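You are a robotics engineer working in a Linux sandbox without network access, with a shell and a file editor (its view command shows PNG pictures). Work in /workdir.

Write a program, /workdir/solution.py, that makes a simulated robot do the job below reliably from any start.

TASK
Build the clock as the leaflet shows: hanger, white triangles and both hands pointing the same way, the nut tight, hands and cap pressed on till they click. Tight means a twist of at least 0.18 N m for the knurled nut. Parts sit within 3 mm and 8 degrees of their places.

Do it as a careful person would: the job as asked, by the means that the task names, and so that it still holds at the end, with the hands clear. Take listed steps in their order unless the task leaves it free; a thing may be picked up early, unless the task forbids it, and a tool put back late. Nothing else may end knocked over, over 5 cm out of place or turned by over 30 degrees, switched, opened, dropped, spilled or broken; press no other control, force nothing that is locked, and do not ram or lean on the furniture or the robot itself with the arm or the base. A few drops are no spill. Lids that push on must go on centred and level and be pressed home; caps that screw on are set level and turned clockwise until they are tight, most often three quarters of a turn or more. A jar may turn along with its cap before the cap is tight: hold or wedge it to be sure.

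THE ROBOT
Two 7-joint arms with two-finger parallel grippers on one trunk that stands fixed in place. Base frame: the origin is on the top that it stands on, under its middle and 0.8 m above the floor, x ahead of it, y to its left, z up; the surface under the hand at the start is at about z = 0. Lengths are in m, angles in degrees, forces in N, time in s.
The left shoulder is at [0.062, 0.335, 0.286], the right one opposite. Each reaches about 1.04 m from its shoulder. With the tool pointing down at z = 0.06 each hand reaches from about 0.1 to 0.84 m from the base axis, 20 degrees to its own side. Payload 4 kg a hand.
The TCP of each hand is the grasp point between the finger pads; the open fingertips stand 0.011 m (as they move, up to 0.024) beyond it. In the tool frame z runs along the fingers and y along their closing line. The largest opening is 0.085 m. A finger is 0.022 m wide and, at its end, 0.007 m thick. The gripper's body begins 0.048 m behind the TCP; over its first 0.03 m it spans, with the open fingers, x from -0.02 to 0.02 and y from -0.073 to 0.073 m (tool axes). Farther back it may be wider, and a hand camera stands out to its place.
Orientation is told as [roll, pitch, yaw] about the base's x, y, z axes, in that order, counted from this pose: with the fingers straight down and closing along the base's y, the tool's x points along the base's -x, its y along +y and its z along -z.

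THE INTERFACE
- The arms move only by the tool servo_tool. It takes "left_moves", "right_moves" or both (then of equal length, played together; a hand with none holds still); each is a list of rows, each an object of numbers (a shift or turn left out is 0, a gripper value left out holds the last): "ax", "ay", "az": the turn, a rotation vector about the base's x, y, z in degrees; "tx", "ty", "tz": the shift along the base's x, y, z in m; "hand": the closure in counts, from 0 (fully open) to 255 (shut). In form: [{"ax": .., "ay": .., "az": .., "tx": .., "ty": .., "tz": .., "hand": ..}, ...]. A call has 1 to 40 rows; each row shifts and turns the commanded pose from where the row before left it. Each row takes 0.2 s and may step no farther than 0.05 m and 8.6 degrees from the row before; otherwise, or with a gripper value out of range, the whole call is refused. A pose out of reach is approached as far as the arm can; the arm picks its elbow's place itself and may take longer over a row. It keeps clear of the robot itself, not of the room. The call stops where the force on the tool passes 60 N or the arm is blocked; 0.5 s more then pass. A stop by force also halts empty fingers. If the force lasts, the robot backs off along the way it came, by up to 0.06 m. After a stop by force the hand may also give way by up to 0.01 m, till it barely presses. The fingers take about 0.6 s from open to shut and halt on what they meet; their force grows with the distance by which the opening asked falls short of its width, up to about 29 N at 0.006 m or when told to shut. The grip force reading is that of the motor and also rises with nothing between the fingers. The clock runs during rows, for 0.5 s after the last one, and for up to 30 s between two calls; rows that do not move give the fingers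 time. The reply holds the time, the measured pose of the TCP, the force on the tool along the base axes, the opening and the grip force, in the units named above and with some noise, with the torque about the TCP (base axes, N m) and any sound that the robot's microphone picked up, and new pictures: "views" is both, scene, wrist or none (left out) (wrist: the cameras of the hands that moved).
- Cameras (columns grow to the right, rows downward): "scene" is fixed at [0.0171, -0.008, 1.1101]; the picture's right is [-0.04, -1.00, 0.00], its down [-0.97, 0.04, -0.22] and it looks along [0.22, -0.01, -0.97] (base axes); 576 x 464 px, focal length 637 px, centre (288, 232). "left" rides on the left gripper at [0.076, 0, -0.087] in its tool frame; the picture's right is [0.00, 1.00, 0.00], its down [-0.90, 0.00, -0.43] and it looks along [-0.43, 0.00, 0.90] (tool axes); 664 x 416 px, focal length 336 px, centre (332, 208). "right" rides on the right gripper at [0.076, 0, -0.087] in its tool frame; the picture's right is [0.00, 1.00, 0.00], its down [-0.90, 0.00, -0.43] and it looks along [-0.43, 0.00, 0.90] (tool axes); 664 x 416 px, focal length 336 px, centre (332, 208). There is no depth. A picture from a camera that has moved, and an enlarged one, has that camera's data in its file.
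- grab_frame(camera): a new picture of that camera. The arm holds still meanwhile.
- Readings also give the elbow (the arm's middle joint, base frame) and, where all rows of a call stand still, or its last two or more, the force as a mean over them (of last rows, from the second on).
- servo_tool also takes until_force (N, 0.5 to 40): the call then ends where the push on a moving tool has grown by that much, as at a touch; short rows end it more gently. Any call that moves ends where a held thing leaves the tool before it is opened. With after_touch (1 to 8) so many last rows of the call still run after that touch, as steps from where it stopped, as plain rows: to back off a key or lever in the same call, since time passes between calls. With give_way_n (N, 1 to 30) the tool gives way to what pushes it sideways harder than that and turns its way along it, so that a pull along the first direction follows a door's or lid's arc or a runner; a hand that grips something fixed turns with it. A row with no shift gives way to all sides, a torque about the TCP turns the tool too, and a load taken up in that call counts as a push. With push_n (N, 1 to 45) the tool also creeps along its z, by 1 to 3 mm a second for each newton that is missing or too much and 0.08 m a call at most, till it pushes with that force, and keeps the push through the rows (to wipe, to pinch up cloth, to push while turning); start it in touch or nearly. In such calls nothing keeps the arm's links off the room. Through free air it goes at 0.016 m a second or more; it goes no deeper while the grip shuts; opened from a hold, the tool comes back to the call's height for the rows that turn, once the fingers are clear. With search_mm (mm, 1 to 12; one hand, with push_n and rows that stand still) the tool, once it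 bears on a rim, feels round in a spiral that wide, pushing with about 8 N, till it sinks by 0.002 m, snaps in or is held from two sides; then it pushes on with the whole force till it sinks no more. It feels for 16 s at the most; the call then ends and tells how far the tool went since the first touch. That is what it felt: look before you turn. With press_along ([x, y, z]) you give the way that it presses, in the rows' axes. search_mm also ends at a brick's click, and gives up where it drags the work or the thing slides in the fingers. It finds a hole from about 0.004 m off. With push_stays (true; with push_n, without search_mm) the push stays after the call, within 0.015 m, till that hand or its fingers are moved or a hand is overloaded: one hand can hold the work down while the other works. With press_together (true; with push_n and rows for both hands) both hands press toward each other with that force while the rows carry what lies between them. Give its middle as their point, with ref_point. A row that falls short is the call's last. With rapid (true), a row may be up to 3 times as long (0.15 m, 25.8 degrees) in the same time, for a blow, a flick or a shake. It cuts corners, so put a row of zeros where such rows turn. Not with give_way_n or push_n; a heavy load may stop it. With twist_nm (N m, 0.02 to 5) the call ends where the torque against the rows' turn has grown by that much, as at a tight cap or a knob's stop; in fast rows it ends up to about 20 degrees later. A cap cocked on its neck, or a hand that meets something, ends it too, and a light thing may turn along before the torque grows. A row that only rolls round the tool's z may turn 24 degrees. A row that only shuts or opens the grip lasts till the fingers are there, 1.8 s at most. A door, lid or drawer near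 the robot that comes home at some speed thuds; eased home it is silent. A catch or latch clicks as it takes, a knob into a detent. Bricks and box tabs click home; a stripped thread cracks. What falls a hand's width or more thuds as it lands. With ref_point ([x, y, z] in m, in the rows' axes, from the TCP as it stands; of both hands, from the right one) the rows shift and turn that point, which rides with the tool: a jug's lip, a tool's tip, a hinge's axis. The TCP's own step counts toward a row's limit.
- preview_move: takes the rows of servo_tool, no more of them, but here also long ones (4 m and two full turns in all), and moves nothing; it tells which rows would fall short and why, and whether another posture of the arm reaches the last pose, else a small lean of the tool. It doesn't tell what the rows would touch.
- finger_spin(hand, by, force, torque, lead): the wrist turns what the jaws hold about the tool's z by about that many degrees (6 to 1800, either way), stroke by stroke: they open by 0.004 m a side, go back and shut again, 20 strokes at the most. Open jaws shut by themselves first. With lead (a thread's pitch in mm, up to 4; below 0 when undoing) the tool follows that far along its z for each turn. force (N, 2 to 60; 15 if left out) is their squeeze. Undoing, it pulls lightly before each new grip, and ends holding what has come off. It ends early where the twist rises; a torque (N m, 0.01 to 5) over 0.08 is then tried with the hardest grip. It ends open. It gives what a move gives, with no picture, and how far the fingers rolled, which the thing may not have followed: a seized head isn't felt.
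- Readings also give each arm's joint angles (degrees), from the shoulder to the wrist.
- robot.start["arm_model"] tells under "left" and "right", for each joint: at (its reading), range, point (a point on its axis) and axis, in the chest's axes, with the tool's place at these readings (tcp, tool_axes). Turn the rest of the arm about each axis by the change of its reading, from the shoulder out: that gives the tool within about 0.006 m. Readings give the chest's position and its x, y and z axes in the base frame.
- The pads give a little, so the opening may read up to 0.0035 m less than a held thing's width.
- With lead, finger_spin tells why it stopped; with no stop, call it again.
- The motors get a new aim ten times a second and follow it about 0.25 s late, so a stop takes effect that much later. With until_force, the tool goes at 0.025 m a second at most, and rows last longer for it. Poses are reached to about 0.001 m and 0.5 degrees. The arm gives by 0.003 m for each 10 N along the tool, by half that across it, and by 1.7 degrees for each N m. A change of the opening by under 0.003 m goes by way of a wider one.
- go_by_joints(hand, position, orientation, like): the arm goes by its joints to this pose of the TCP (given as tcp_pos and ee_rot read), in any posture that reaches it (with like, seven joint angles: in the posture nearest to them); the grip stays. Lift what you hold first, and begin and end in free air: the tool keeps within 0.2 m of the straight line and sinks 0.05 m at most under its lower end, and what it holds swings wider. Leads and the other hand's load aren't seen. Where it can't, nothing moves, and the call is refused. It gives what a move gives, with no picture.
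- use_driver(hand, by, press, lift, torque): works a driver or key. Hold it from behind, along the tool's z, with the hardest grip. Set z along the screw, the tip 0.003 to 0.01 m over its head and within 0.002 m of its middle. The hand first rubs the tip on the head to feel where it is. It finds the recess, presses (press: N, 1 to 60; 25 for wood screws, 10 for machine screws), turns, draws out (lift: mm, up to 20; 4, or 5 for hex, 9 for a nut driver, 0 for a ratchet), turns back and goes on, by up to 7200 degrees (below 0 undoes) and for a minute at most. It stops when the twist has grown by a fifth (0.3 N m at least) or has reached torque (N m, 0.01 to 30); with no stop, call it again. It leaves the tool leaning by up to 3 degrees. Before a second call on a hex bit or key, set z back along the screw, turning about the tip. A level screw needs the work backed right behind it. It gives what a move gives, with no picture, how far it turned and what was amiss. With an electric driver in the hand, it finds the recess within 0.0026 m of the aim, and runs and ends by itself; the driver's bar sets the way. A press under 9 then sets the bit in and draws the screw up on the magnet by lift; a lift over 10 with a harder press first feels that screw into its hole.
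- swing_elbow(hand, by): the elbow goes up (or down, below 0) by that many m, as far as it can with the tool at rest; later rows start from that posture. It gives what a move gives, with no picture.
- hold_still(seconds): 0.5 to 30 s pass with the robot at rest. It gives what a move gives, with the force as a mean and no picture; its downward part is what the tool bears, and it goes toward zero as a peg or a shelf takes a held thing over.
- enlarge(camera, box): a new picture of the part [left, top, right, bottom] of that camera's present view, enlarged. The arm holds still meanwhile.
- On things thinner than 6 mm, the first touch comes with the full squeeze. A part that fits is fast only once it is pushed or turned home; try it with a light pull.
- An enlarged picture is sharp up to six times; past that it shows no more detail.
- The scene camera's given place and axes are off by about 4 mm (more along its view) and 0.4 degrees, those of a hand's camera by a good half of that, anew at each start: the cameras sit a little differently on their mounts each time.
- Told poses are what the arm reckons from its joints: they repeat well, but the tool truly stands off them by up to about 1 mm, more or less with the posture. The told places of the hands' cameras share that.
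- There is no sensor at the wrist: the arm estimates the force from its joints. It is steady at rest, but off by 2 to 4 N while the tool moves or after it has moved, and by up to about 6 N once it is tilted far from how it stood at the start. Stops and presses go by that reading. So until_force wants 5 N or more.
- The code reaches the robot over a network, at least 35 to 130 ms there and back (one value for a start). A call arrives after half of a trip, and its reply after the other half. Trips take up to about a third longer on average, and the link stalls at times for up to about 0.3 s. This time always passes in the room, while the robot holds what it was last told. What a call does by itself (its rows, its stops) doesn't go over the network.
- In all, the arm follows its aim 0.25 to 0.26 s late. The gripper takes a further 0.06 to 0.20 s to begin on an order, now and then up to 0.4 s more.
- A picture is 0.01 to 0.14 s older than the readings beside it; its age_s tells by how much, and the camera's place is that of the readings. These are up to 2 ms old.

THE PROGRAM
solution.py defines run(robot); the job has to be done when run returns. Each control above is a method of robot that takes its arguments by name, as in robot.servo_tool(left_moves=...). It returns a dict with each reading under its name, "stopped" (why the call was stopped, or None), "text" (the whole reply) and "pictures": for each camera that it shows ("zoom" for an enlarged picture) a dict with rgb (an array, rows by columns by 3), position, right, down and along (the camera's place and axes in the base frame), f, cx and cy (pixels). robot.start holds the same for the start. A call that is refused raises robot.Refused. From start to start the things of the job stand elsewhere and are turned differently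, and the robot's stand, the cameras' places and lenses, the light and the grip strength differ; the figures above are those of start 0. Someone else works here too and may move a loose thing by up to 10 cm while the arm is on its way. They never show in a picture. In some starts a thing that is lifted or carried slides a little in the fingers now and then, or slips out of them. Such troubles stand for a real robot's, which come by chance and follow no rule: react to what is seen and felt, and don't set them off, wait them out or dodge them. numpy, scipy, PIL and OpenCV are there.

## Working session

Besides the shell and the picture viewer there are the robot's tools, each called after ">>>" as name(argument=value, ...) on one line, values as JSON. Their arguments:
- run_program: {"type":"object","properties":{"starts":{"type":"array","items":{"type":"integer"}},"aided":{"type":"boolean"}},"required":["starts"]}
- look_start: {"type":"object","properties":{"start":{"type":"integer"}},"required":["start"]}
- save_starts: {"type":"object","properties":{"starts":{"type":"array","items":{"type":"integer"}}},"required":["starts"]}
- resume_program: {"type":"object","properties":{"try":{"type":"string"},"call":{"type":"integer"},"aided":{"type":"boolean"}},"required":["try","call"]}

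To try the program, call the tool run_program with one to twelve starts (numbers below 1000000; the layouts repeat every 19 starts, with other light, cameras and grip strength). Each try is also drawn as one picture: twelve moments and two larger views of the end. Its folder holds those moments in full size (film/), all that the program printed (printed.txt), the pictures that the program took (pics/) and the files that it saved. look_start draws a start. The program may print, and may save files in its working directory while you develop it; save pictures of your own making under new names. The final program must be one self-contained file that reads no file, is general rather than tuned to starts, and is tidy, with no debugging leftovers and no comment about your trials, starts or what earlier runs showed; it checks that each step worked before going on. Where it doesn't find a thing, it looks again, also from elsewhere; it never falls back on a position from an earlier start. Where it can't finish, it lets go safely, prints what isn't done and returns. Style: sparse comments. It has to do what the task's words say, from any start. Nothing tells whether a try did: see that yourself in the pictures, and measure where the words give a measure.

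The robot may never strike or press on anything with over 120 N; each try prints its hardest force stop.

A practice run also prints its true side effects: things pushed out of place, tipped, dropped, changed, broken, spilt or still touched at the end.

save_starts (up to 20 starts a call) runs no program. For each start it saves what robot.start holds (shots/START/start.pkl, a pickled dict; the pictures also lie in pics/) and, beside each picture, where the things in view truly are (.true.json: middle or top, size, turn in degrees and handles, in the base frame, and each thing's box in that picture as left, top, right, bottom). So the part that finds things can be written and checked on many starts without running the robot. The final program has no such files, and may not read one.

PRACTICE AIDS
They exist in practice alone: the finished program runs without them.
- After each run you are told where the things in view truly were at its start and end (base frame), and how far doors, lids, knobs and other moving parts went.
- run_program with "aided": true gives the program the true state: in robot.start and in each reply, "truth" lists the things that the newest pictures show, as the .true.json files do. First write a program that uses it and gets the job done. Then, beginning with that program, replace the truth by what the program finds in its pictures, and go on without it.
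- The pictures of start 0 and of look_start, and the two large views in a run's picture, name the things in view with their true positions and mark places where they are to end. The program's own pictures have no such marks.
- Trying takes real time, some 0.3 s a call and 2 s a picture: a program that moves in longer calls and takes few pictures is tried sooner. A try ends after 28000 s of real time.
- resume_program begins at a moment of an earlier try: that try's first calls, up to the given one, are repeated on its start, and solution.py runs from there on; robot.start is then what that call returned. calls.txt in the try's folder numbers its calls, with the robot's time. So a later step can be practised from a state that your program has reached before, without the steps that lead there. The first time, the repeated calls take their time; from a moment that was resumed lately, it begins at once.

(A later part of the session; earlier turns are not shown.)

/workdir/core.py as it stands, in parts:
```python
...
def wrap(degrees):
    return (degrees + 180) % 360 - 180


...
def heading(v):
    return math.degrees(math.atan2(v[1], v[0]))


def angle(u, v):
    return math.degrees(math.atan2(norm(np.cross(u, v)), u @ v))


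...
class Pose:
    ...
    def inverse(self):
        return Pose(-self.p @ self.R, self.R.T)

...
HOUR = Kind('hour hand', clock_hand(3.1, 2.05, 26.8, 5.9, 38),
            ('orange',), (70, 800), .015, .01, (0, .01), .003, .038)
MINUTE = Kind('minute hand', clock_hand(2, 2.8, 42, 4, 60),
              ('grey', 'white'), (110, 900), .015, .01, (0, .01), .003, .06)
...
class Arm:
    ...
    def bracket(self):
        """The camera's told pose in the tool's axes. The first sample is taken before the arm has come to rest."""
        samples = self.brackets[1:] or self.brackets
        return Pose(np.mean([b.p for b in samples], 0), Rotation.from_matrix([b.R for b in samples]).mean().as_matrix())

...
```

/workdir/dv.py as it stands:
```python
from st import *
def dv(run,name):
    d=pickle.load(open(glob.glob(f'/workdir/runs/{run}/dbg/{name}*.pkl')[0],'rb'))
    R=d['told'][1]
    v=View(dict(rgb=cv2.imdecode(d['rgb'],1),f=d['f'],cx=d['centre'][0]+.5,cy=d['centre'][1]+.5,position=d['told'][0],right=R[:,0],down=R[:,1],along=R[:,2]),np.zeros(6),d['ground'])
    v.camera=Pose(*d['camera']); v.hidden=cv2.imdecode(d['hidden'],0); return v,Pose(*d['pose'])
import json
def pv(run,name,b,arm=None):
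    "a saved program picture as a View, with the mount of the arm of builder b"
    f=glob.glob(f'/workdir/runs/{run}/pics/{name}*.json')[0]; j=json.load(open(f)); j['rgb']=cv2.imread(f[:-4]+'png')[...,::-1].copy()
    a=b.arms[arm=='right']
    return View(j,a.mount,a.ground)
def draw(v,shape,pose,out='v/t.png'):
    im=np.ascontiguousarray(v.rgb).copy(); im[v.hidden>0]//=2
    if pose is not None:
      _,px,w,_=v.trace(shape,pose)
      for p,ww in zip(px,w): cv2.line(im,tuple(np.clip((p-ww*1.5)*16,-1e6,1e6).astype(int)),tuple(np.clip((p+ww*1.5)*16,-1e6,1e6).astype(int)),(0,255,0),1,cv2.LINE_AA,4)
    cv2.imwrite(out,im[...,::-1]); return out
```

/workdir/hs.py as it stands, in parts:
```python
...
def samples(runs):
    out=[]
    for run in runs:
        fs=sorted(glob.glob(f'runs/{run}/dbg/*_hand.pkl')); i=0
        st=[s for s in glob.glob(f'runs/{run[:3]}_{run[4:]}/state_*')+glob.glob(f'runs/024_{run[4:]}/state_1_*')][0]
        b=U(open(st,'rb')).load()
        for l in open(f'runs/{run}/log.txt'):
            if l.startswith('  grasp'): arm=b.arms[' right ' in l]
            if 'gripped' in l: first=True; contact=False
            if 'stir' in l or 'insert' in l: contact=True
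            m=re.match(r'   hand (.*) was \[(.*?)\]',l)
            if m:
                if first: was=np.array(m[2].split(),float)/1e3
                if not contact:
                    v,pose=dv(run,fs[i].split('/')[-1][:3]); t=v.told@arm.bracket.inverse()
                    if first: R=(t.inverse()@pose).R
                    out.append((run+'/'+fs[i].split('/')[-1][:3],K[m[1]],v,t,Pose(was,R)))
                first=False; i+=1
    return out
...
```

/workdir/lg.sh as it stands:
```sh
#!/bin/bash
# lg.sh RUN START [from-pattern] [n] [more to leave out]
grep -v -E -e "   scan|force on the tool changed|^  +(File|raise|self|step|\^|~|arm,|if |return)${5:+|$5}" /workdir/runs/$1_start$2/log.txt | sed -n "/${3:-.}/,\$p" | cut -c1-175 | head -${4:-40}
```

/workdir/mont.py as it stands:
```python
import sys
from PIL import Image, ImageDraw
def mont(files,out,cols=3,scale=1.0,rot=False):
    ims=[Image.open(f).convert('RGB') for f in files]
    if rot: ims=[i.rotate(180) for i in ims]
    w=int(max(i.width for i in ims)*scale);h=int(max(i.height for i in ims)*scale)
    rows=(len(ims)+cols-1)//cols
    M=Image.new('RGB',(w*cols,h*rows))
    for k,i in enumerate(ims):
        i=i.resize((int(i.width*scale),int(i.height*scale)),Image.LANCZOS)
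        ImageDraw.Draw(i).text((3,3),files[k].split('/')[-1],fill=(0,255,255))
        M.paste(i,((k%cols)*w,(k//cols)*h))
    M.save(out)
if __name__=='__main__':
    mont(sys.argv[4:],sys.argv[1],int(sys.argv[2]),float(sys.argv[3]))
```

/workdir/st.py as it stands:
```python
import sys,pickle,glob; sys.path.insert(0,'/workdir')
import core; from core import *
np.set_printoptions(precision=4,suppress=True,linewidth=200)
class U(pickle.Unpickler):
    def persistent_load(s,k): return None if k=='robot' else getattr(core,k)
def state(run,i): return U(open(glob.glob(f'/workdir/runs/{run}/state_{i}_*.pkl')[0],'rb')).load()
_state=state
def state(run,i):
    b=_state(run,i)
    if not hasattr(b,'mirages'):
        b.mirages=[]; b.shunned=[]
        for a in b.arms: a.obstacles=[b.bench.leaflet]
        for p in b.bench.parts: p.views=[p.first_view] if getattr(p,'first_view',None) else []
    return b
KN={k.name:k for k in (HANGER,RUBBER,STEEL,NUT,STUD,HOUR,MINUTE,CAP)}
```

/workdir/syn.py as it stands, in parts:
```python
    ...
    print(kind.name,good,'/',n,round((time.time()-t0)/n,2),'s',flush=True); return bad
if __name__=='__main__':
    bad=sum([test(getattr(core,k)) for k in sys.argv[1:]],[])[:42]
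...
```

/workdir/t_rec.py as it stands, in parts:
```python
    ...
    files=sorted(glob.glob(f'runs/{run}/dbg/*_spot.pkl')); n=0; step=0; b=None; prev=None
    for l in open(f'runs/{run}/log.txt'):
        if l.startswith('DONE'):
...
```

```bash
cd /workdir && ./lg.sh 035 138 'DONE finding' 90
```

```text
DONE finding the parts 101.9 177 cpu 22
  grasp hanger right cost 0.7 direct True slant 0 yaw -90 open 0.037 p [ 0.4533 -0.1153  0.0385]
   spot hanger [ 0.4532 -0.1174  0.017 ] s0.99 t0
  grasp hanger right cost 0.4 direct True slant 0 yaw -90 open 0.037 p [ 0.4532 -0.1134  0.0385]
   spot hanger [ 0.4535 -0.1176  0.017 ] s0.96 t0
   gripped gap 0.0239 force 15.8 at [ 0.0009 -0.0002 -0.    ]
   hand hanger was [ 3.7  0.  21.5] now [ 3.9 -0.3 21.5] steady z21.7 s0.85 free z22.1 s0.85 turn 0.2 gap 0.0239
   hand hanger was [ 3.9 -0.3 21.5] now [ 3.6  0.1 21.5] steady z21.3 s0.77 free z20.4 s0.80 turn 0.6 gap 0.0239
   stop servo_tool stopped in row 10 (right hand): the held thing left the tool; the commanded pose is now the measured one
   follow []
the hanger slipped out of the right hand
  grasp hanger right cost 1.1 direct True slant 0 yaw 112 open 0.037 p [ 0.4483 -0.1064  0.0415]
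   alone [ 0.4507 -0.1099  0.0183] s0.98 t17 both [ 0.4507 -0.1104  0.0164] s0.91/0.92 t16 base 14
   spot hanger [ 0.4504 -0.1095  0.0188] s0.92 t16
  grasp hanger right cost 2.7 direct True slant 11 yaw 111 open 0.037 p [ 0.4446 -0.1043  0.0408]
   spot hanger [ 0.4353 -0.0974  0.0168] s0.43 t2
   gripped gap 0.0172 force 0.0 at [-0.0005 -0.     -0.    ]
  shun 1
  grasp hanger right cost 2.6 direct True slant 11 yaw 111 open 0.037 p [ 0.4446 -0.1043  0.0408]
   spot hanger [ 0.4338 -0.0958  0.0214] s0.42 t5
  examine hanger [ 0.4504 -0.1095  0.0188]
   alone [ 0.4359 -0.0985  0.0141] s0.50 t12 both [ 0.4344 -0.0969  0.0137] s0.33/0.50 t39 base 22
   spot hanger [ 0.4359 -0.0985  0.0141] s0.50 t12
   alone [ 0.4354 -0.09    0.0167] s0.54 t19 both [ 0.4371 -0.0915  0.0225] s0.36/0.53 t19 base 34
   spot hanger [ 0.4354 -0.09    0.0167] s0.54 t19
  grasp hanger right cost 14.0 direct True slant 14 yaw -77 open 0.031 p [ 0.4296 -0.0889  0.0401]
   alone [ 0.4264 -0.0366  0.012 ] s0.87 t13 both [ 0.4264 -0.0374  0.0128] s0.56/0.84 t13 base 42
   spot hanger [ 0.4265 -0.0366  0.0119] s0.84 t13
  grasp hanger right cost 14.4 direct True slant 8 yaw -81 open 0.037 p [ 0.4236 -0.0408  0.0361]
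   alone [ 0.4264 -0.0368  0.0121] s0.86 t14 both [ 0.4267 -0.0349  0.0086] s0.50/0.68 t13 base 30
   spot hanger [ 0.4264 -0.0368  0.0121] s0.86 t14
   touched -0.0011 F [-0.3 -0.7  1.2]
   gripped gap 0.0172 force 1.4 at [0.0014 0.0007 0.0013]
  shun 1
  grasp hanger right cost 14.8 direct True slant 9 yaw -81 open 0.037 p [ 0.4242 -0.0464  0.0366]
   alone [ 0.425  -0.0372  0.0137] s0.83 t20 both [ 0.4251 -0.0364  0.0118] s0.57/0.83 t20 base 23
   spot hanger [ 0.425  -0.0373  0.014 ] s0.83 t20
  examine hanger [ 0.425  -0.0373  0.014 ]
   alone [ 0.4255 -0.037   0.0135] s0.83 t20 both [ 0.4259 -0.0402  0.0186] s0.66/0.66 t26 base 24
   spot hanger [ 0.4255 -0.037   0.0135] s0.83 t20
   alone [ 0.4328 -0.0821  0.0131] s0.95 t20 both [ 0.4335 -0.0824  0.0153] s0.76/0.79 t21 base 42
   spot hanger [ 0.4328 -0.0821  0.0131] s0.95 t20
  examine hanger [ 0.4328 -0.0821  0.0131]
   alone [ 0.4325 -0.0826  0.0135] s0.93 t18 both [ 0.4325 -0.0824  0.0119] s0.83/0.79 t20 base 20
   spot hanger [ 0.4325 -0.0826  0.0135] s0.93 t18
   alone [ 0.4326 -0.0824  0.013 ] s0.99 t20 both [ 0.4326 -0.0825  0.0126] s0.84/0.98 t20 base 27
   spot hanger [ 0.4327 -0.0824  0.0134] s0.98 t20
Traceback (most recent call last):
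<run_path>.Failed: the hanger lies where no hand can take it
```

```bash
cd /workdir && ./lg.sh 035 140 'DONE stud 4' 60
```

```text
DONE stud 4 916.7 1774 cpu 76
  grasp hour hand right cost 3.9 direct True slant 9 yaw 41 open 0.028 p [0.087  0.0685 0.0262]
   spot hour hand [0.0822 0.0657 0.    ] s0.78 t0
  grasp hour hand right cost 2.7 direct True slant 9 yaw 41 open 0.028 p [0.0848 0.0679 0.0266]
   spot hour hand [0.0819 0.0655 0.    ] s0.75 t0
   gripped gap 0.0149 force 34.1 at [ 0.      0.0002 -0.    ]
   hand hour hand was [ 0.4 -0.  26.8] now [-0.5 -0.7 26.8] steady z27.1 s0.56 free z31.1 s0.63 turn 0.9 gap 0.0149
   hand hour hand was [-0.5 -0.7 26.8] now [-0.9 -0.7 26.8] steady z26.8 s0.54 free z30.2 s0.66 turn 0.9 gap 0.0149
   shaft [-0.04 -0.12  0.  ] yaw 0.06 s0.63
   hand hour hand was [-0.9 -0.7 26.8] now [-0.8 -0.7 26.8] steady z26.9 s0.51 free z30.4 s0.66 turn 0.4 gap 0.0149
   stir from [ 0.14 -0.19] to -4.9 F [ 1.1  0.1 -1.3] gap 0.0139
   hand hour hand was [-0.8 -0.7 26.8] now [-0.8 -0.7 26.8] steady z27.0 s0.39 free z29.3 s0.49 turn 0.2 gap 0.0139
   pointing off by 0.0
   insert (0, 0) short 0.8 rise 0.0 off [ 0.34 -1.19] F [ 1.6  0.3 -2.1] gap 0.0139 ['snap']
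   press 0.0015 at 0.7 F [ 0.1 -2.4  4.6] ['snap']
  seated hour hand off [0.6 0.7 0. ] yaw -17.2 tilt 0.0 [0.74 0.56 0.3  0.3  0.24]
DONE hour hand 983.9 1913 cpu 89
  grasp minute hand right cost 2.5 direct True slant 9 yaw 21 open 0.028 p [0.1256 0.0114 0.0266]
   spot minute hand [0.1224 0.0112 0.    ] s0.81 t0
  grasp minute hand right cost 2.1 direct True slant 9 yaw 21 open 0.028 p [0.1256 0.0124 0.0266]
   spot minute hand [0.1223 0.0111 0.    ] s0.78 t0
   gripped gap 0.0139 force 29.2 at [ 0.0007  0.0002 -0.    ]
   hand minute hand was [-0.2  0.  26.9] now [-0.6 -0.6 26.9] steady z26.9 s0.40 free z30.0 s0.54 turn 3.3! gap 0.0139
   hand minute hand was [-0.6 -0.6 26.9] now [-0.6 -0.6 26.9] steady z26.8 s0.43 free z29.6 s0.53 turn 2.0 gap 0.0139
   shaft [ 0.53  0.17 -0.  ] yaw 0.06 s0.74
   hand minute hand was [-0.6 -0.6 26.9] now [-0.6 -0.6 26.9] steady z26.8 s0.39 free z23.4 s0.42 turn 60.6 gap 0.0139
   stir from [0.01 0.17] to -4.1 F [-0.3  1.1 -2.4] gap 0.0139
   hand minute hand was [-0.6 -0.6 26.9] now [-0.3 -0.4 26.9] steady z27.0 s0.49 free z29.8 s0.53 turn 0.1 gap 0.0139
   pointing off by 0.6
   insert (0, 0) short 0.7 rise 0.0 off [-0.99 -0.73] F [ 0.3 -0.2  1.1] gap 0.0139 ['snap']
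   press 0.0015 at 0.6 F [-0.2 -0.8  4.4] ['snap']
  seated minute hand off [-0.6  0.5  0. ] yaw 0.5 tilt 0.0 [0.81 0.41 0.31 0.2  0.19]
DONE minute hand 1042.1 2033 cpu 101
  grasp cap right cost 0.3 direct True slant 0 yaw 130 open 0.026 p [0.1842 0.0441 0.0343]
   spot cap [0.1837 0.0456 0.009 ] s0.90 t0
  grasp cap right cost 0.4 direct True slant 0 yaw 130 open 0.026 p [0.1837 0.0456 0.0343]
   spot cap [0.1837 0.0454 0.009 ] s0.93 t0
   gripped gap 0.0127 force 35.9 at [-0.     -0.0003 -0.0006]
   hand cap was [ 0.   0.  24.8] now [-1.2 -0.4 24.8] steady z24.2 s0.78 free z23.9 s0.78 turn 0.3 gap 0.0127
   hand cap was [-1.2 -0.4 24.8] now [-1.2 -0.3 24.8] steady z24.3 s0.77 free z24.1 s0.77 turn 0.0 gap 0.0127
   shaft [ 0.01  0.08 -0.01] yaw 0.06 s0.74
   hand cap was [-1.2 -0.3 24.8] now [-1.2 -0.4 24.8] steady z24.3 s0.70 free z24.1 s0.70 turn 0.0 gap 0.0127
   stir from [-0.7   0.12] to -3.6 F [-0.2 -0.7 -1.9] gap 0.0127
   insert (0, 0) short 0.4 rise 0.0 off [-0.5  -0.78] F [-0.7 -0.1 -0.8] gap 0.0127 []
   press 0.0015 at 0.2 F [-1.8 -2.8  3.5] []
   press 0.003 at 0.1 F [-1.8 -3.   5.6] []
   press 0.0045 at -1.0 F [-1.7 -5.4  8.5] ['snap']
  seated cap off [-0.1  0.4 -0. ] yaw 0.0 tilt 0.0 [0.91 0.51 0.33 0.11 0.14]
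   home 0.001 at -0.4 F [0.3 1.8 0.3] ['snap']
   home 0.003 at -0.6 F [-0.5  0.   5.6] ['snap']
   home 0.005 at -0.6 F [-0.8 -0.8  7.8] ['snap']
   home 0.007 at -0.7 F [-0.5 -0.9 12. ] ['snap']
   home 0.009 at -0.7 F [-1.5 -2.  16.5] ['snap']
  seated cap off [-0.   0.5 -0. ] yaw 0.0 tilt 0.0 [0.9  0.47 0.3  0.09 0.11]
DONE cap 1107.1 2179 cpu 104
  face [0.3369 0.0431 0.0587] yaw 3.06 s0.79
  seated stud off [-0.   0.2  0. ] yaw 0.0 tilt 0.0 [0.84 0.62 0.48 0.2  0.11]
  seated stud off [0.1 0.1 0. ] yaw -0.0 tilt 0.1 [0.91 0.74 0.32 0.26 0.18]
  seated stud off [ 0.4 -0.1  0.1] yaw 0.0 tilt 0.0 [0.95 0.28 0.3  0.19 0.12]
  seated stud off [ 0.1 -0.4  0.1] yaw 0.0 tilt 0.0 [0.83 0.22 0.24 0.14 0.09]
```

```bash
cd /workdir && ls runs/035_start140/dbg/*.jpg | tail -42 | head -14 | tr '\n' ' '; f=$(ls runs/035_start140/dbg/*.jpg | awk -F/ '{print $4}' | grep -n seated | tail -12 | head -12); echo $f; python mont.py v/m.png 3 .66 $(ls runs/035_start138/dbg/*.jpg | sed -n '5,22p')
```

```text
runs/035_start140/dbg/071_spot.jpg runs/035_start140/dbg/072_hand.jpg runs/035_start140/dbg/073_hand.jpg runs/035_start140/dbg/074_hole.jpg runs/035_start140/dbg/075_hand.jpg runs/035_start140/dbg/076_seated.jpg runs/035_start140/dbg/077_spot.jpg runs/035_start140/dbg/078_spot.jpg runs/035_start140/dbg/079_hand.jpg runs/035_start140/dbg/080_hand.jpg runs/035_start140/dbg/081_hole.jpg runs/035_start140/dbg/082_hand.jpg runs/035_start140/dbg/083_seated.jpg runs/035_start140/dbg/084_spot.jpg 62:062_seated.jpg 69:069_seated.jpg 76:076_seated.jpg 83:083_seated.jpg 91:091_seated.jpg 99:099_seated.jpg 106:106_seated.jpg 107:107_seated.jpg 109:109_seated.jpg 110:110_seated.jpg 111:111_seated.jpg 112:112_seated.jpg
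```

View /workdir/v/m.png

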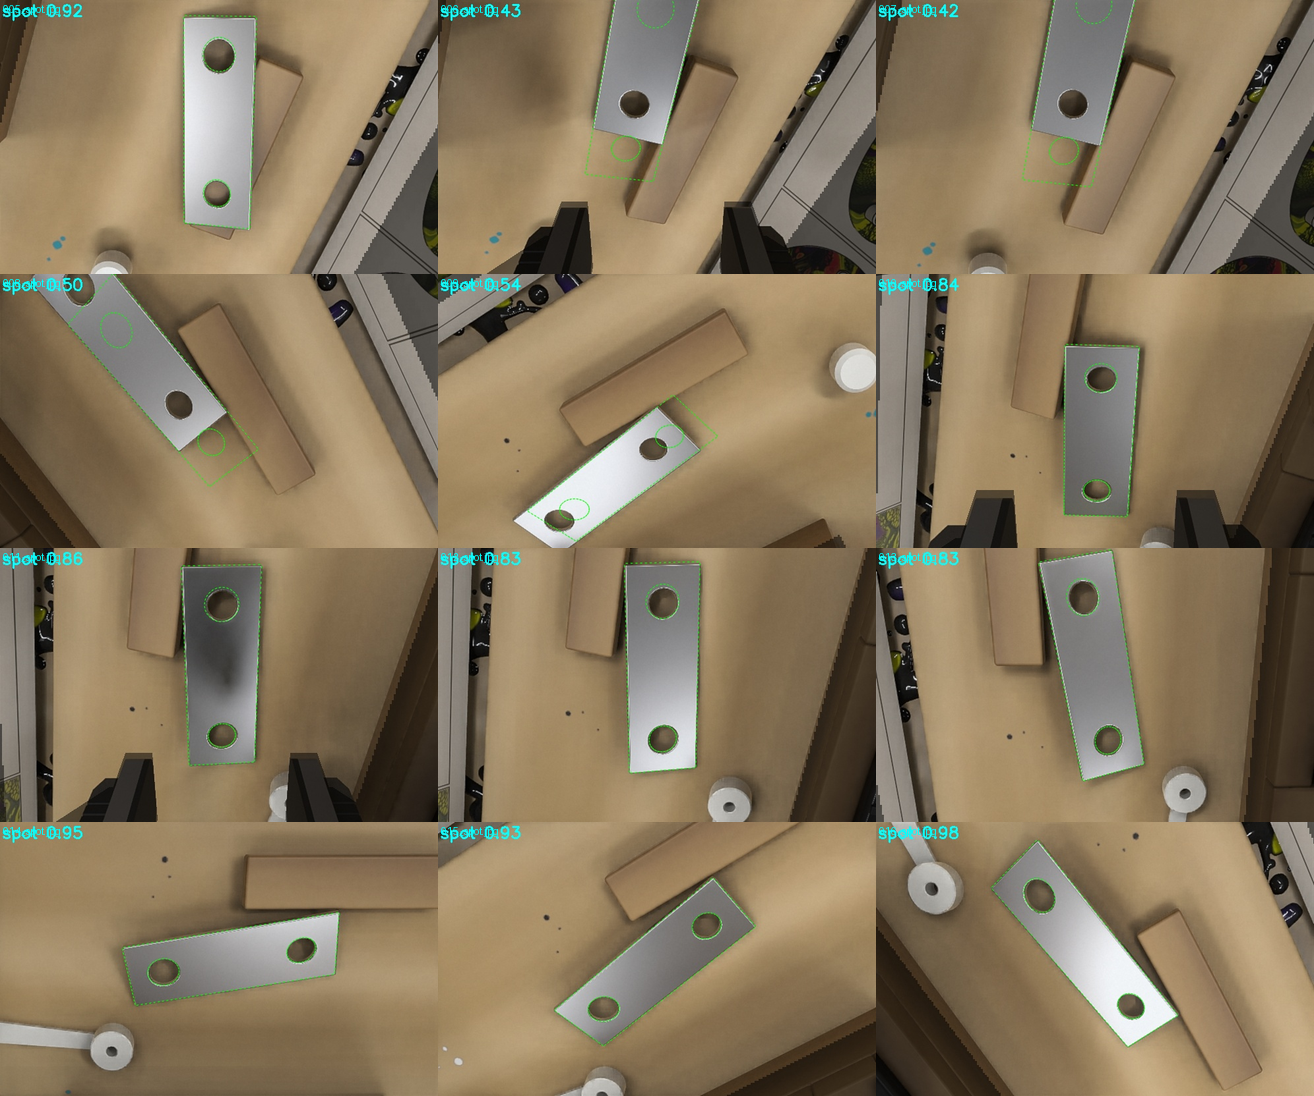

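```bash
cd /workdir && python mont.py v/m.png 3 .66 runs/035_start140/dbg/0{85,86,87,88,89,90,91,97,98}_*.jpg
```

```text
(no output)
```

View /workdir/v/m.png

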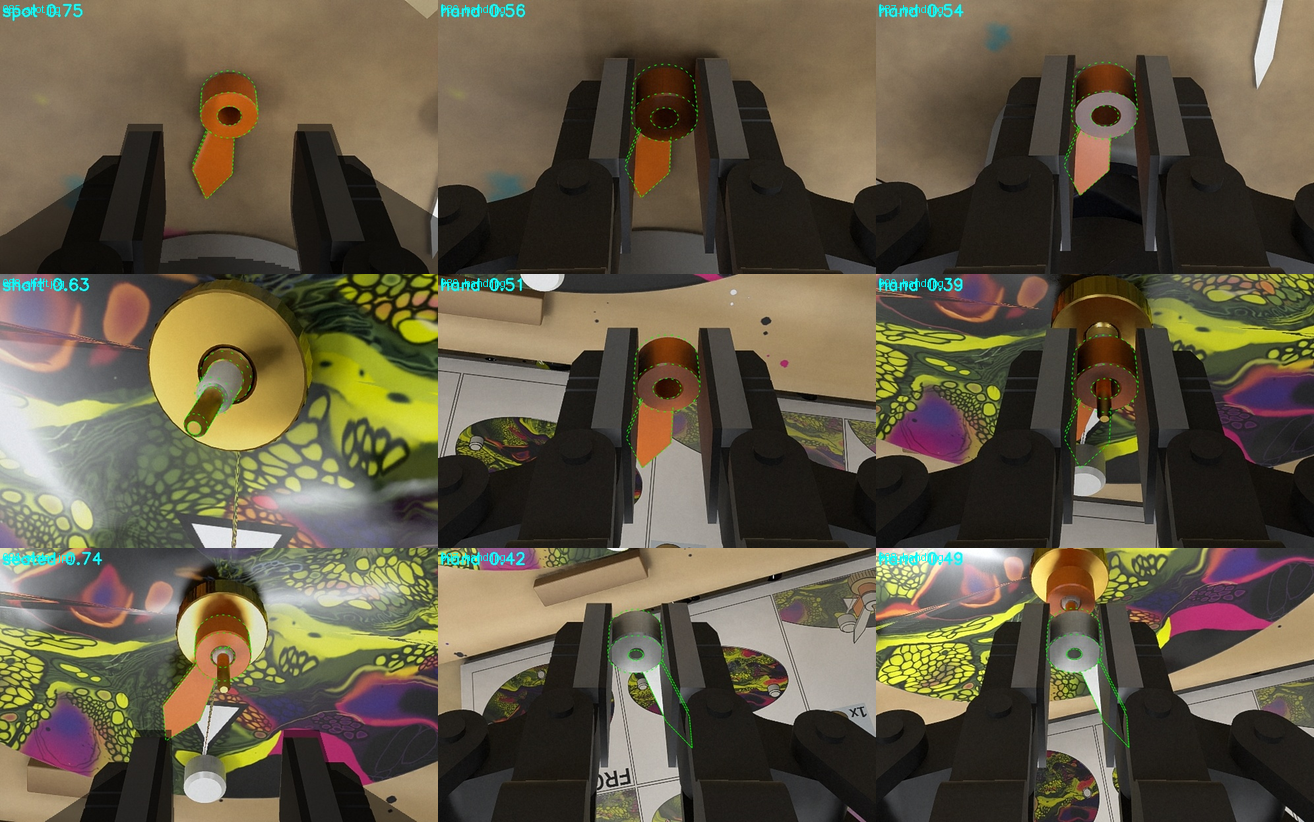

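```bash
cd /workdir && cat > t_roll.py <<'E'
from dv import *
import re
def hands(run):
    "yields (name, kind, gap, view, pose, tool pose) of the in-hand pictures"
    b=state(run,1); lines=[l for l in open(f'runs/{run}/log.txt') if l.startswith('   hand ')]
    files=sorted(glob.glob(f'runs/{run}/dbg/*_hand.pkl'))
    for l,f in zip(lines,files):
        k=KN[l[8:l.index(' was')]]; n=f.split('/')[-1][:3]
        yield n,k,float(l.split()[-1]),b
if __name__=='__main__':
  for run in sorted(r.split('/')[-1] for r in glob.glob('runs/03[135]_start*')):
    try: hs=list(hands(run))
    except Exception as e: continue
    out=[]
    for n,k,gap,b in hs:
        if k in (HOUR,MINUTE):
            v,pose=dv(run,n); t=v.told@b.arms[0].bracket.inverse(); h=t.inverse()@pose
            if angle(h.axis,-Z)<15: out.append(f'{k.name[0]}{wrap(heading(h.R[:,0])-180):.0f}/{gap*1e3:.1f}')
    print(run,*out)
E
python t_roll.py
```

```text
031_start120
031_start127
033_start131
035_start138
```

```bash
cd /workdir && sed -i 's/except Exception as e: continue/except Exception as e: print(run,repr(e)[:80]); continue/' t_roll.py && python t_roll.py | tail -8; grep '^   hand' runs/035_start140/log.txt | tail -2
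```

```text
035_start137 KeyError('rubber')
035_start138
035_start139 KeyError('rubber')
035_start140 KeyError('rubber')
035_start141 KeyError('rubber')
035_start142 KeyError('rubber')
035_start143 KeyError('rubber')
035_start144 KeyError('rubber')
   hand cap was [-1.2 -0.4 24.8] now [-1.2 -0.3 24.8] steady z24.3 s0.77 free z24.1 s0.77 turn 0.0 gap 0.0127
   hand cap was [-1.2 -0.3 24.8] now [-1.2 -0.4 24.8] steady z24.3 s0.70 free z24.1 s0.70 turn 0.0 gap 0.0127
```

```bash
cd /workdir && sed -i "s/l.index(' was')/l.index(' was [')/" t_roll.py && python t_roll.py
```

```text
031_start114
031_start115 h179/14.9 h179/14.9 h179/14.9 m180/14.9 m180/14.9 m180/14.9
031_start116 m169/14.7 m169/14.7 m169/14.7
031_start117 h-180/14.8 h-180/14.8 h-180/14.8 m179/14.8 m179/14.8 m180/14.8
031_start118
031_start120
031_start121 h40/14.7 h40/14.7 h121/14.4 h121/14.4 h120/14.4 m-30/14.4 m-30/14.4 m-30/14.4
031_start122 h11/14.8 h11/14.8 h10/14.8 m-62/14.5 m-62/13.9 m-66/13.9 m-68/13.9 m-68/13.9
031_start123
031_start125 h30/14.4 h30/14.4 h30/14.4
031_start127
031_start128 h-11/14.7 h-11/14.7 h-11/14.7 m0/14.7 m0/14.7 m-0/14.7 m-0/14.7 m-0/14.5
033_start114
033_start116 m169/14.7 m169/14.7 m169/14.7 h86/15.2 h88/15.2 h87/15.2 h86/15.2 m180/14.7 m180/14.7 m180/14.7 m180/14.7
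033_start117
033_start118 h-179/14.7 h-179/14.7 h-179/14.7 h-179/14.7
033_start120
033_start123
033_start127
033_start128
033_start129
033_start130 h180/14.8 h180/14.8 h180/14.8 h180/14.8 m-180/14.8 m-180/14.8 m-180/14.8 m-180/14.8
033_start131
033_start132
035_start133 h180/14.7 h-180/14.7 h-180/14.7 h-179/14.7 m-180/14.7 m-180/14.7 m-180/14.7 m-180/14.7
035_start134 h-180/14.8 h-180/14.8 h169/14.8 h168/14.8 h168/14.8 h168/14.8 m180/14.8 m180/14.8 m180/14.8 m180/14.8
035_start135 m170/14.8 m170/14.8 m170/14.8
035_start136 h-180/14.8 h-180/14.8 h-180/14.8 h-180/14.8 m-180/14.8 m-180/14.8 m-180/14.8 m-180/14.8
035_start137 h-180/14.8 h180/14.8 h-180/14.8 h-180/14.8 m-179/14.8 m-179/14.8 m-179/14.8 m-179/14.8
035_start138
035_start139 h-0/14.7 h0/14.7 h-0/14.7 h-0/14.7 m160/14.0 m160/14.0 m160/14.0 m160/14.0
035_start140 h9/14.9 h9/14.9 h10/14.9 h10/13.9 m-20/13.9 m-20/13.9 m-20/13.9 m-20/13.9
035_start141 h-159/14.1 h-159/14.1 h-159/14.1 h-159/14.1 m-61/14.7 m-61/14.7 m-61/14.7 m-67/14.1 m-67/14.1
035_start142 h-179/14.8 h-179/14.8 h-179/14.8 h-179/14.8 m-180/14.8 m-180/14.8 m-180/14.8 m-179/14.8
035_start143 h179/14.8 h180/14.8 h179/14.8 h180/14.8 m-179/14.8 m-179/14.8 m-165/14.4 m-165/14.4
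035_start144 h105/14.3 h104/14.3 h104/14.3 h112/14.0 h112/14.0 m-180/14.8 m-180/14.8 m-180/14.8 m-180/14.8
```

```bash
cd /workdir && grep -n "DONE\|slipped\|set down" runs/035_start134/log.txt | cut -c1-110 | head -70 | awk 'NR<16 || NR>40'; ./lg.sh 035 134 'DONE hour' 70 'hand (minute|cap)|spot|alone'
```

```text
68:DONE finding the parts 122.8 247 cpu 38
82:DONE hanger 171.3 325 cpu 43
101:DONE rubber washer 246.6 430 cpu 47
102:DONE clearing round the movement 280.6 484 cpu 67
117:DONE face 346.6 576 cpu 68
131:DONE steel washer 397.0 669 cpu 82
145:DONE knurled nut 470.8 812 cpu 87
158:DONE tightening the nut 710.3 1653 cpu 89
171:DONE stud 1 746.5 1727 cpu 92
184:DONE stud 2 799.6 1816 cpu 96
197:DONE stud 3 838.3 1888 cpu 99
221:  set down stud [0.3072 0.0357 0.0234] tilt 90 short 0.0004
231:  set down stud [0.3094 0.0373 0.0109] tilt 47 short 0.0009
243:  set down stud [0.3092 0.0373 0.0106] tilt 47 short 0.0005
254:  set down stud [0.3092 0.0369 0.0099] tilt 47 short -0.0002
DONE hour hand 1536.6 3049 cpu 221
  grasp minute hand right cost 0.3 direct True slant 0 yaw 89 open 0.028 p [0.2492 0.0665 0.0359]
  grasp minute hand right cost 0.2 direct True slant 0 yaw 89 open 0.028 p [0.2486 0.0656 0.0359]
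   gripped gap 0.0148 force 38.8 at [ 0.0006  0.0002 -0.0003]
   shaft [ 0.23 -0.21  0.  ] yaw 0.22 s0.71
   stir from [0.37 0.17] to -3.7 F [ 0.7 -0.1 -1.7] gap 0.0148
   pointing off by 0.3
   insert (0, 0) short -0.2 rise 0.0 off [ 0.37 -0.23] F [1.6 1.1 1.5] gap 0.0148 ['snap']
   press 0.0015 at -0.2 F [2.  0.8 3.7] ['snap']
  seated minute hand off [ 0.2 -0.6  0. ] yaw -0.2 tilt 0.0 [0.87 0.67 0.54 0.29 0.27]
DONE minute hand 1584.9 3142 cpu 228
  grasp cap right cost 1.2 direct True slant 0 yaw -90 open 0.026 p [ 0.3384 -0.2908  0.0343]
  grasp cap right cost 1.1 direct True slant 0 yaw -90 open 0.026 p [ 0.337  -0.2911  0.0344]
   gripped gap 0.0129 force 31.5 at [ 0.0007  0.0004 -0.0001]
   shaft [-0.08 -0.87  0.  ] yaw 0.22 s0.53
   stir from [0.37 0.  ] to -4.1 F [ 0.1 -0.8 -0.9] gap 0.0129
   insert (0, 0) short 0.2 rise 0.0 off [-0.23  0.7 ] F [-1.5  0.  -0.6] gap 0.0129 []
   press 0.0015 at 0.1 F [-0.6  1.6  3.9] []
   press 0.003 at 0.0 F [-0.2 -0.5  5.8] []
   press 0.0045 at -1.0 F [-1.4  2.2  8.7] ['snap']
  seated cap off [ 0.1  0.1 -0. ] yaw 0.0 tilt 0.0 [0.89 0.49 0.48 0.22 0.24]
   home 0.001 at -0.2 F [-0.5 -0.9  3.2] ['snap']
   home 0.003 at -0.3 F [-1.8 -1.1  8.8] ['snap']
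   home 0.005 at -0.4 F [-1.9 -1.1 13.6] ['snap']
   home 0.007 at -0.4 F [-2.8 -0.8 18.2] ['snap']
  seated cap off [ 0.3  0.3 -0. ] yaw 0.0 tilt 0.0 [0.91 0.46 0.5  0.28 0.18]
DONE cap 1652.1 3282 cpu 235
  face [ 0.3339 -0.1628  0.0587] yaw 2.79 s0.85
  seated stud off [-0.5  0.6  0. ] yaw 0.0 tilt 0.0 [0.11 0.13 0.15 0.18 0.14]
  seated stud off [-0.7 -0.4 20. ] yaw -0.0 tilt 0.0 [0.17 0.18 0.24 0.26 0.31]
  seated stud off [ 0.8  0.3 -0. ] yaw -0.0 tilt 0.0 [0.28 0.28 0.28 0.23 0.19]
  seated stud off [0.1 0.4 0. ] yaw 0.0 tilt 0.0 [0.85 0.28 0.27 0.15 0.13]
  seated stud off [-0.6 -0.2  0. ] yaw -0.0 tilt 0.0 [0.13 0.09 0.17 0.08 0.12]
  seated stud off [ 0.2 -0.1  4. ] yaw 0.0 tilt 0.0 [0.13 0.27 0.16 0.18 0.12]
  seated stud off [ 0.7 -0.3 20. ] yaw 0.0 tilt 0.0 [0.17 0.14 0.22 0.16 0.32]
  seated stud off [-0.2  0.2  0. ] yaw -0.0 tilt 0.0 [0.14 0.15 0.18 0.16 0.14]
  seated stud off [-0.5 -0.5  0. ] yaw -0.0 tilt 0.0 [0.18 0.15 0.22 0.22 0.21]
  seated stud off [-0.1 -0.3 -0. ] yaw 0.0 tilt 0.0 [0.27 0.27 0.3  0.25 0.18]
  examine stud [ 0.3691 -0.1741  0.0715]
   short 26 right hand would fall short: row 24, 25 (row 24: joint 6 at its end (1 is at the shoulder); short by 0.008 m and 1.0 degrees; another posture of the arm reaches th
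   short 21 right hand would fall short: row 1, 2 (row 1: joint 6 at its end (1 is at the shoulder); short by 0.011 m and 0.0 degrees; another posture of the arm reaches the l
   short 27 left hand would fall short: row 25, 26 (row 25: joint 6 at its end (1 is at the shoulder); short by 0.025 m and 2.0 degrees; another posture of the arm reaches the
   short 21 left hand would fall short: row 1, 2 (row 1: joint 6 at its end (1 is at the shoulder); short by 0.025 m and 0.0 degrees; another posture of the arm reaches the la
  grasp stud right cost 24.4 direct False slant 11 yaw 19 open 0.021 p [ 0.3798 -0.1741  0.0901]
  grasp stud right cost 24.3 direct False slant 11 yaw 19 open 0.021 p [ 0.3797 -0.1739  0.0901]
   creep held 0.012 [array([-1.6925, -0.4385, -6.8899])] [array([ 0.1,  0.8, 14.9])]
  shun 2
  grasp stud left cost 24.7 direct False slant 11 yaw -161 open 0.021 p [ 0.3795 -0.1739  0.0901]
  examine stud [ 0.3686 -0.1739  0.0716]
  examine stud [ 0.3825 -0.2131  0.0716]
   short 26 right hand would fall short: row 24, 25 (row 24: joint 6 at its end (1 is at the shoulder); short by 0.01 m and 1.0 degrees; another posture of the arm reaches the
   short 21 right hand would fall short: row 1, 2 (row 1: joint 6 at its end (1 is at the shoulder); short by 0.011 m and 0.0 degrees; another posture of the arm reaches the l
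   short 26 left hand would fall short: row 24, 25 (row 24: joint 6 at its end (1 is at the shoulder); short by 0.024 m and 2.0 degrees; another posture of the arm reaches the
   short 21 left hand would fall short: row 1, 2, 3 (row 1: joint 6 at its end (1 is at the shoulder); short by 0.025 m and 0.0 degrees; another posture of the arm reaches the
  grasp stud right cost 8.7 direct False slant 30 yaw 20 open 0.027 p [ 0.3939 -0.2094  0.0922]
  grasp stud right cost 8.6 direct False slant 30 yaw 20 open 0.027 p [ 0.3937 -0.2092  0.0922]
   gripped gap 0.0137 force 27.5 at [ 0.0003 -0.0006 -0.    ]
   hand stud was [-0.5 -0.  24. ] now [-0.2  0.2 24. ] steady z23.0 s0.82 free z22.3 s0.86 turn 0.9 gap 0.0137
   hand stud was [-0.2  0.2 24. ] now [-0.2  0.2 24. ] steady z23.2 s0.85 free z22.7 s0.87 turn 0.6 gap 0.0137
   hand stud was [-0.2  0.2 24. ] now [-0.2  0.2 24. ] steady z23.2 s0.86 free z22.8 s0.87 turn 0.5 gap 0.0137
  set down stud [ 0.433  -0.2871  0.0126] tilt 47 short 0.0008
  grasp stud right cost 4.7 direct False slant 2 yaw 60 open 0.027 p [ 0.4371 -0.2799  0.0385]
  grasp stud right cost 5.2 direct False slant 2 yaw 100 open 0.027 p [ 0.4299 -0.281   0.036 ]
  grasp stud right cost 4.6 direct False slant 2 yaw 100 open 0.027 p [ 0.4301 -0.2808  0.0359]
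   gripped gap 0.0137 force 27.9 at [ 0.     -0.      0.0003]
   hand stud was [-7.2  0.  26.4] now [-6.9  0.3 26.4] steady z26.6 s0.89 free z26.7 s0.89 turn 0.2 gap 0.0137
   hand stud was [-6.9  0.3 26.4] now [-6.9  0.3 26.4] steady z26.7 s0.86 free z27.0 s0.85 turn 0.3 gap 0.0137
   hand stud was [-6.9  0.3 26.4] now [-6.9  0.3 26.4] steady z26.7 s0.86 free z26.8 s0.86 turn 0.1 gap 0.0137
  set down stud [ 0.4353 -0.2875  0.0098] tilt 47 short -0.0002
  grasp stud right cost 4.6 direct False slant 2 yaw 90 open 0.027 p [ 0.4352 -0.2793  0.0357]
```

```bash
cd /workdir && ./lg.sh 035 134 'DONE stud 3' 400 | grep -n "" | sed -n '/DONE stud 4/,/DONE hour/p' | cut -c1-170; ls runs/035_start134/dbg/*seated.jpg | awk -F/ '{print $4}' | tr '\n' ' '
```

```text
188:DONE stud 4 1443.5 2909 cpu 210
189:  grasp hour hand right cost 1.4 direct True slant 0 yaw 83 open 0.028 p [0.0909 0.107  0.0269]
190:   spot hour hand [ 0.0904  0.1068 -0.    ] s0.86 t0
191:  grasp hour hand right cost 0.3 direct True slant 0 yaw 83 open 0.028 p [0.0904 0.1068 0.0269]
192:   spot hour hand [ 0.0905  0.1068 -0.    ] s0.80 t0
193:   gripped gap 0.0148 force 25.6 at [ 0.0003  0.0006 -0.0004]
194:   hand hour hand was [-0.6  0.  26.5] now [-0.2  0.4 26.5] steady z26.7 s0.67 free z27.1 s0.70 turn 1.8 gap 0.0148
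195:   hand hour hand was [-0.2  0.4 26.5] now [-0.1  0.3 26.5] steady z27.0 s0.74 free z27.2 s0.75 turn 0.0 gap 0.0148
196:   stop servo_tool stopped in row 15 (right hand): the held thing left the tool; the commanded pose is now the measured one
197:   follow []
198:the hour hand slipped out of the right hand
199:  grasp hour hand right cost 0.7 direct True slant 0 yaw -0 open 0.028 p [ 0.2477 -0.0506  0.0359]
200:   spot hour hand [ 0.2476 -0.0506  0.009 ] s0.83 t0
201:  grasp hour hand right cost 0.2 direct True slant 0 yaw -0 open 0.028 p [ 0.2476 -0.0506  0.0359]
202:   spot hour hand [ 0.2478 -0.0507  0.009 ] s0.78 t0
203:   gripped gap 0.0148 force 38.4 at [ 0.0006 -0.0001 -0.0002]
204:   hand hour hand was [-0.5  0.  26.7] now [-0.   0.2 26.7] steady z26.5 s0.67 free z26.9 s0.72 turn 2.5 gap 0.0148
205:   hand hour hand was [-0.   0.2 26.7] now [-0.6  0.4 26.7] steady z26.3 s0.70 free z26.7 s0.69 turn 2.7 gap 0.0148
206:   shaft [ 0.77 -0.56 -0.  ] yaw 0.22 s0.72
207:   hand hour hand was [-0.6  0.4 26.7] now [-0.4  0.5 26.7] steady z26.2 s0.61 free z26.3 s0.65 turn 2.6 gap 0.0148
208:   stir from [ 0.25 -0.14] to -3.5 F [-0.2  0.6  1.1] gap 0.0148
209:   hand hour hand was [-0.4  0.5 26.7] now [-0.4  0.5 26.7] steady z26.5 s0.68 free z26.6 s0.67 turn 1.5 gap 0.0148
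210:   pointing off by -0.0
211:   insert (0, 0) short 0.9 rise 0.0 off [0.05 0.06] F [-1.  -0.5  0.9] gap 0.0144 []
212:   press 0.0015 at 0.3 F [ 0.3 -1.6  5.1] ['snap']
213:  seated hour hand off [-0.  -0.4  0. ] yaw 1.5 tilt 0.0 [0.62 0.53 0.3  0.28 0.23]
214:DONE hour hand 1536.6 3049 cpu 221
007_seated.jpg 014_seated.jpg 015_seated.jpg 016_seated.jpg 029_seated.jpg 036_seated.jpg 047_seated.jpg 054_seated.jpg 061_seated.jpg 153_seated.jpg 165_seated.jpg 173_seated.jpg 180_seated.jpg 181_seated.jpg 183_seated.jpg 184_seated.jpg 185_seated.jpg 186_seated.jpg 187_seated.jpg 188_seated.jpg 189_seated.jpg 190_seated.jpg 191_seated.jpg 192_seated.jpg 224_seated.jpg 241_seated.jpg 
```

```bash
cd /workdir && python mont.py v/m.png 4 .5 runs/035_start134/dbg/{153,162,163,164,165,170,171,172,173,177,178,179,180,181,182}_*.jpg
```

```text
(no output)
```

View /workdir/v/m.png

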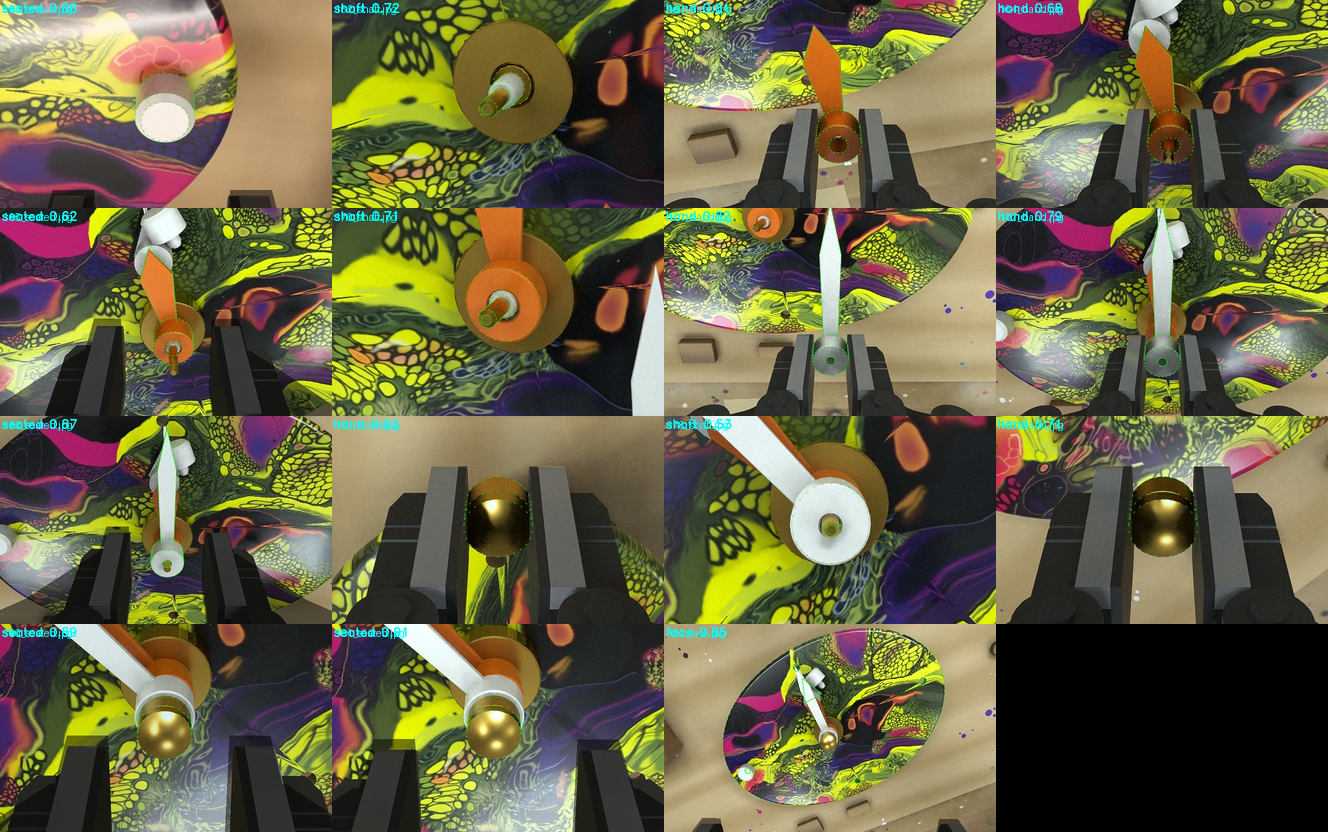

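```bash
cd /workdir && ls runs/035_start134/pics | grep png | wc -l; ls runs/035_start134/pics | grep png | tail -5; grep -n "left the tool\|stopped" runs/035_start134/calls.txt | head; grep -n " 14[3-9][0-9]\.[0-9] " runs/035_start134/calls.txt | sed -n '1,60p' | cut -c1-120 | awk 'NR%3==0'; head -3 runs/035_start134/calls.txt
```

```text
731
975_zoom.png
976_zoom.png
984_zoom.png
991_zoom.png
996_zoom.png
867:867 1437.7 s servo_tool
870:870 1441.2 s servo_tool
873:873 1443.5 s hold_still
876:876 1453.1 s servo_tool
879:879 1461.8 s enlarge
882:882 1466.3 s servo_tool
885:885 1470.7 s servo_tool
888:888 1473.7 s servo_tool
891:891 1475.6 s preview_move
894:894 1481.5 s servo_tool
897:897 1487.2 s grab_frame
900:900 1490.9 s preview_move
903:903 1499.8 s servo_tool
1 1.0 s servo_tool
2 1.2 s preview_move
3 7.0 s servo_tool
```

```bash
cd /workdir && ls runs/035_start134/pics | grep png | grep -v zoom | tr '\n' ' ' | cut -c1-900; grep -n "DONE" runs/035_start134/log.txt | head -12;  grep hold_still runs/035_start134/calls.txt | tr '\n' ' '
```

```text
000_left.png 000_right.png 000_scene.png 008_left.png 028_left.png 052_left.png 085_right.png 096_right.png 1099_right.png 1106_right.png 1116_right.png 1135_right.png 1143_right.png 1156_right.png 1165_right.png 1174_left.png 1182_left.png 1200_left.png 1213_left.png 1227_right.png 1233_right.png 1237_right.png 1241_right.png 1276_right.png 1281_right.png 1289_right.png 1310_right.png 1318_right.png 1329_right.png 1337_right.png 1347_left.png 1354_left.png 1370_left.png 1384_left.png 1399_right.png 1406_right.png 1411_right.png 1415_right.png 1620_right.png 1624_right.png 1632_right.png 1640_right.png 1649_right.png 1660_right.png 1669_right.png 1678_left.png 1686_left.png 1701_left.png 1715_left.png 1727_right.png 1733_right.png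 1737_right.png 1741_right.png 1746_right.png 1757_right.png 1781_right.png 1805_right.png 1822_right.png 1850_right.png 1868_right.png 1890_left.png 1912_left.
68:DONE finding the parts 122.8 247 cpu 38
82:DONE hanger 171.3 325 cpu 43
101:DONE rubber washer 246.6 430 cpu 47
102:DONE clearing round the movement 280.6 484 cpu 67
117:DONE face 346.6 576 cpu 68
131:DONE steel washer 397.0 669 cpu 82
145:DONE knurled nut 470.8 812 cpu 87
158:DONE tightening the nut 710.3 1653 cpu 89
171:DONE stud 1 746.5 1727 cpu 92
184:DONE stud 2 799.6 1816 cpu 96
197:DONE stud 3 838.3 1888 cpu 99
400:DONE stud 4 1443.5 2909 cpu 210
11 19.4 s hold_still 15 23.0 s hold_still 19 31.0 s hold_still 57 95.3 s hold_still 61 99.0 s hold_still 65 106.9 s hold_still 79 122.8 s hold_still 111 171.3 s hold_still 162 246.6 s hold_still 171 280.6 s hold_still 213 346.6 s hold_still 245 397.0 s hold_still 279 470.8 s hold_still 312 710.3 s hold_still 342 746.5 s hold_still 375 799.6 s hold_still 405 838.3 s hold_still 873 1443.5 s hold_still 932 1536.6 s hold_still 965 1584.9 s hold_still 1014 1652.1 s hold_still 
```

```bash
cd /workdir && ls runs/035_start134/pics | grep png | grep -v zoom | sort -n | awk -F_ '$1>380 && $1<1000' | tr '\n' ' '; ls runs/035_start134/film; python mont.py v/m.png 3 .66 $(ls runs/035_start134/pics/*.png | grep -v zoom | awk -F/ '{split($4,a,"_"); if (a[1]>380 && a[1]<1000) print $0}') runs/035_start134/film/0[2-6]*
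```

```text
490_right.png 956_right.png 00_0s.png
01_53s.png
02_105s.png
03_229s.png
04_373s.png
05_695s.png
06_951s.png
07_1171s.png
08_1441s.png
09_1969s.png
10_2436s.png
11_2873s.png
```

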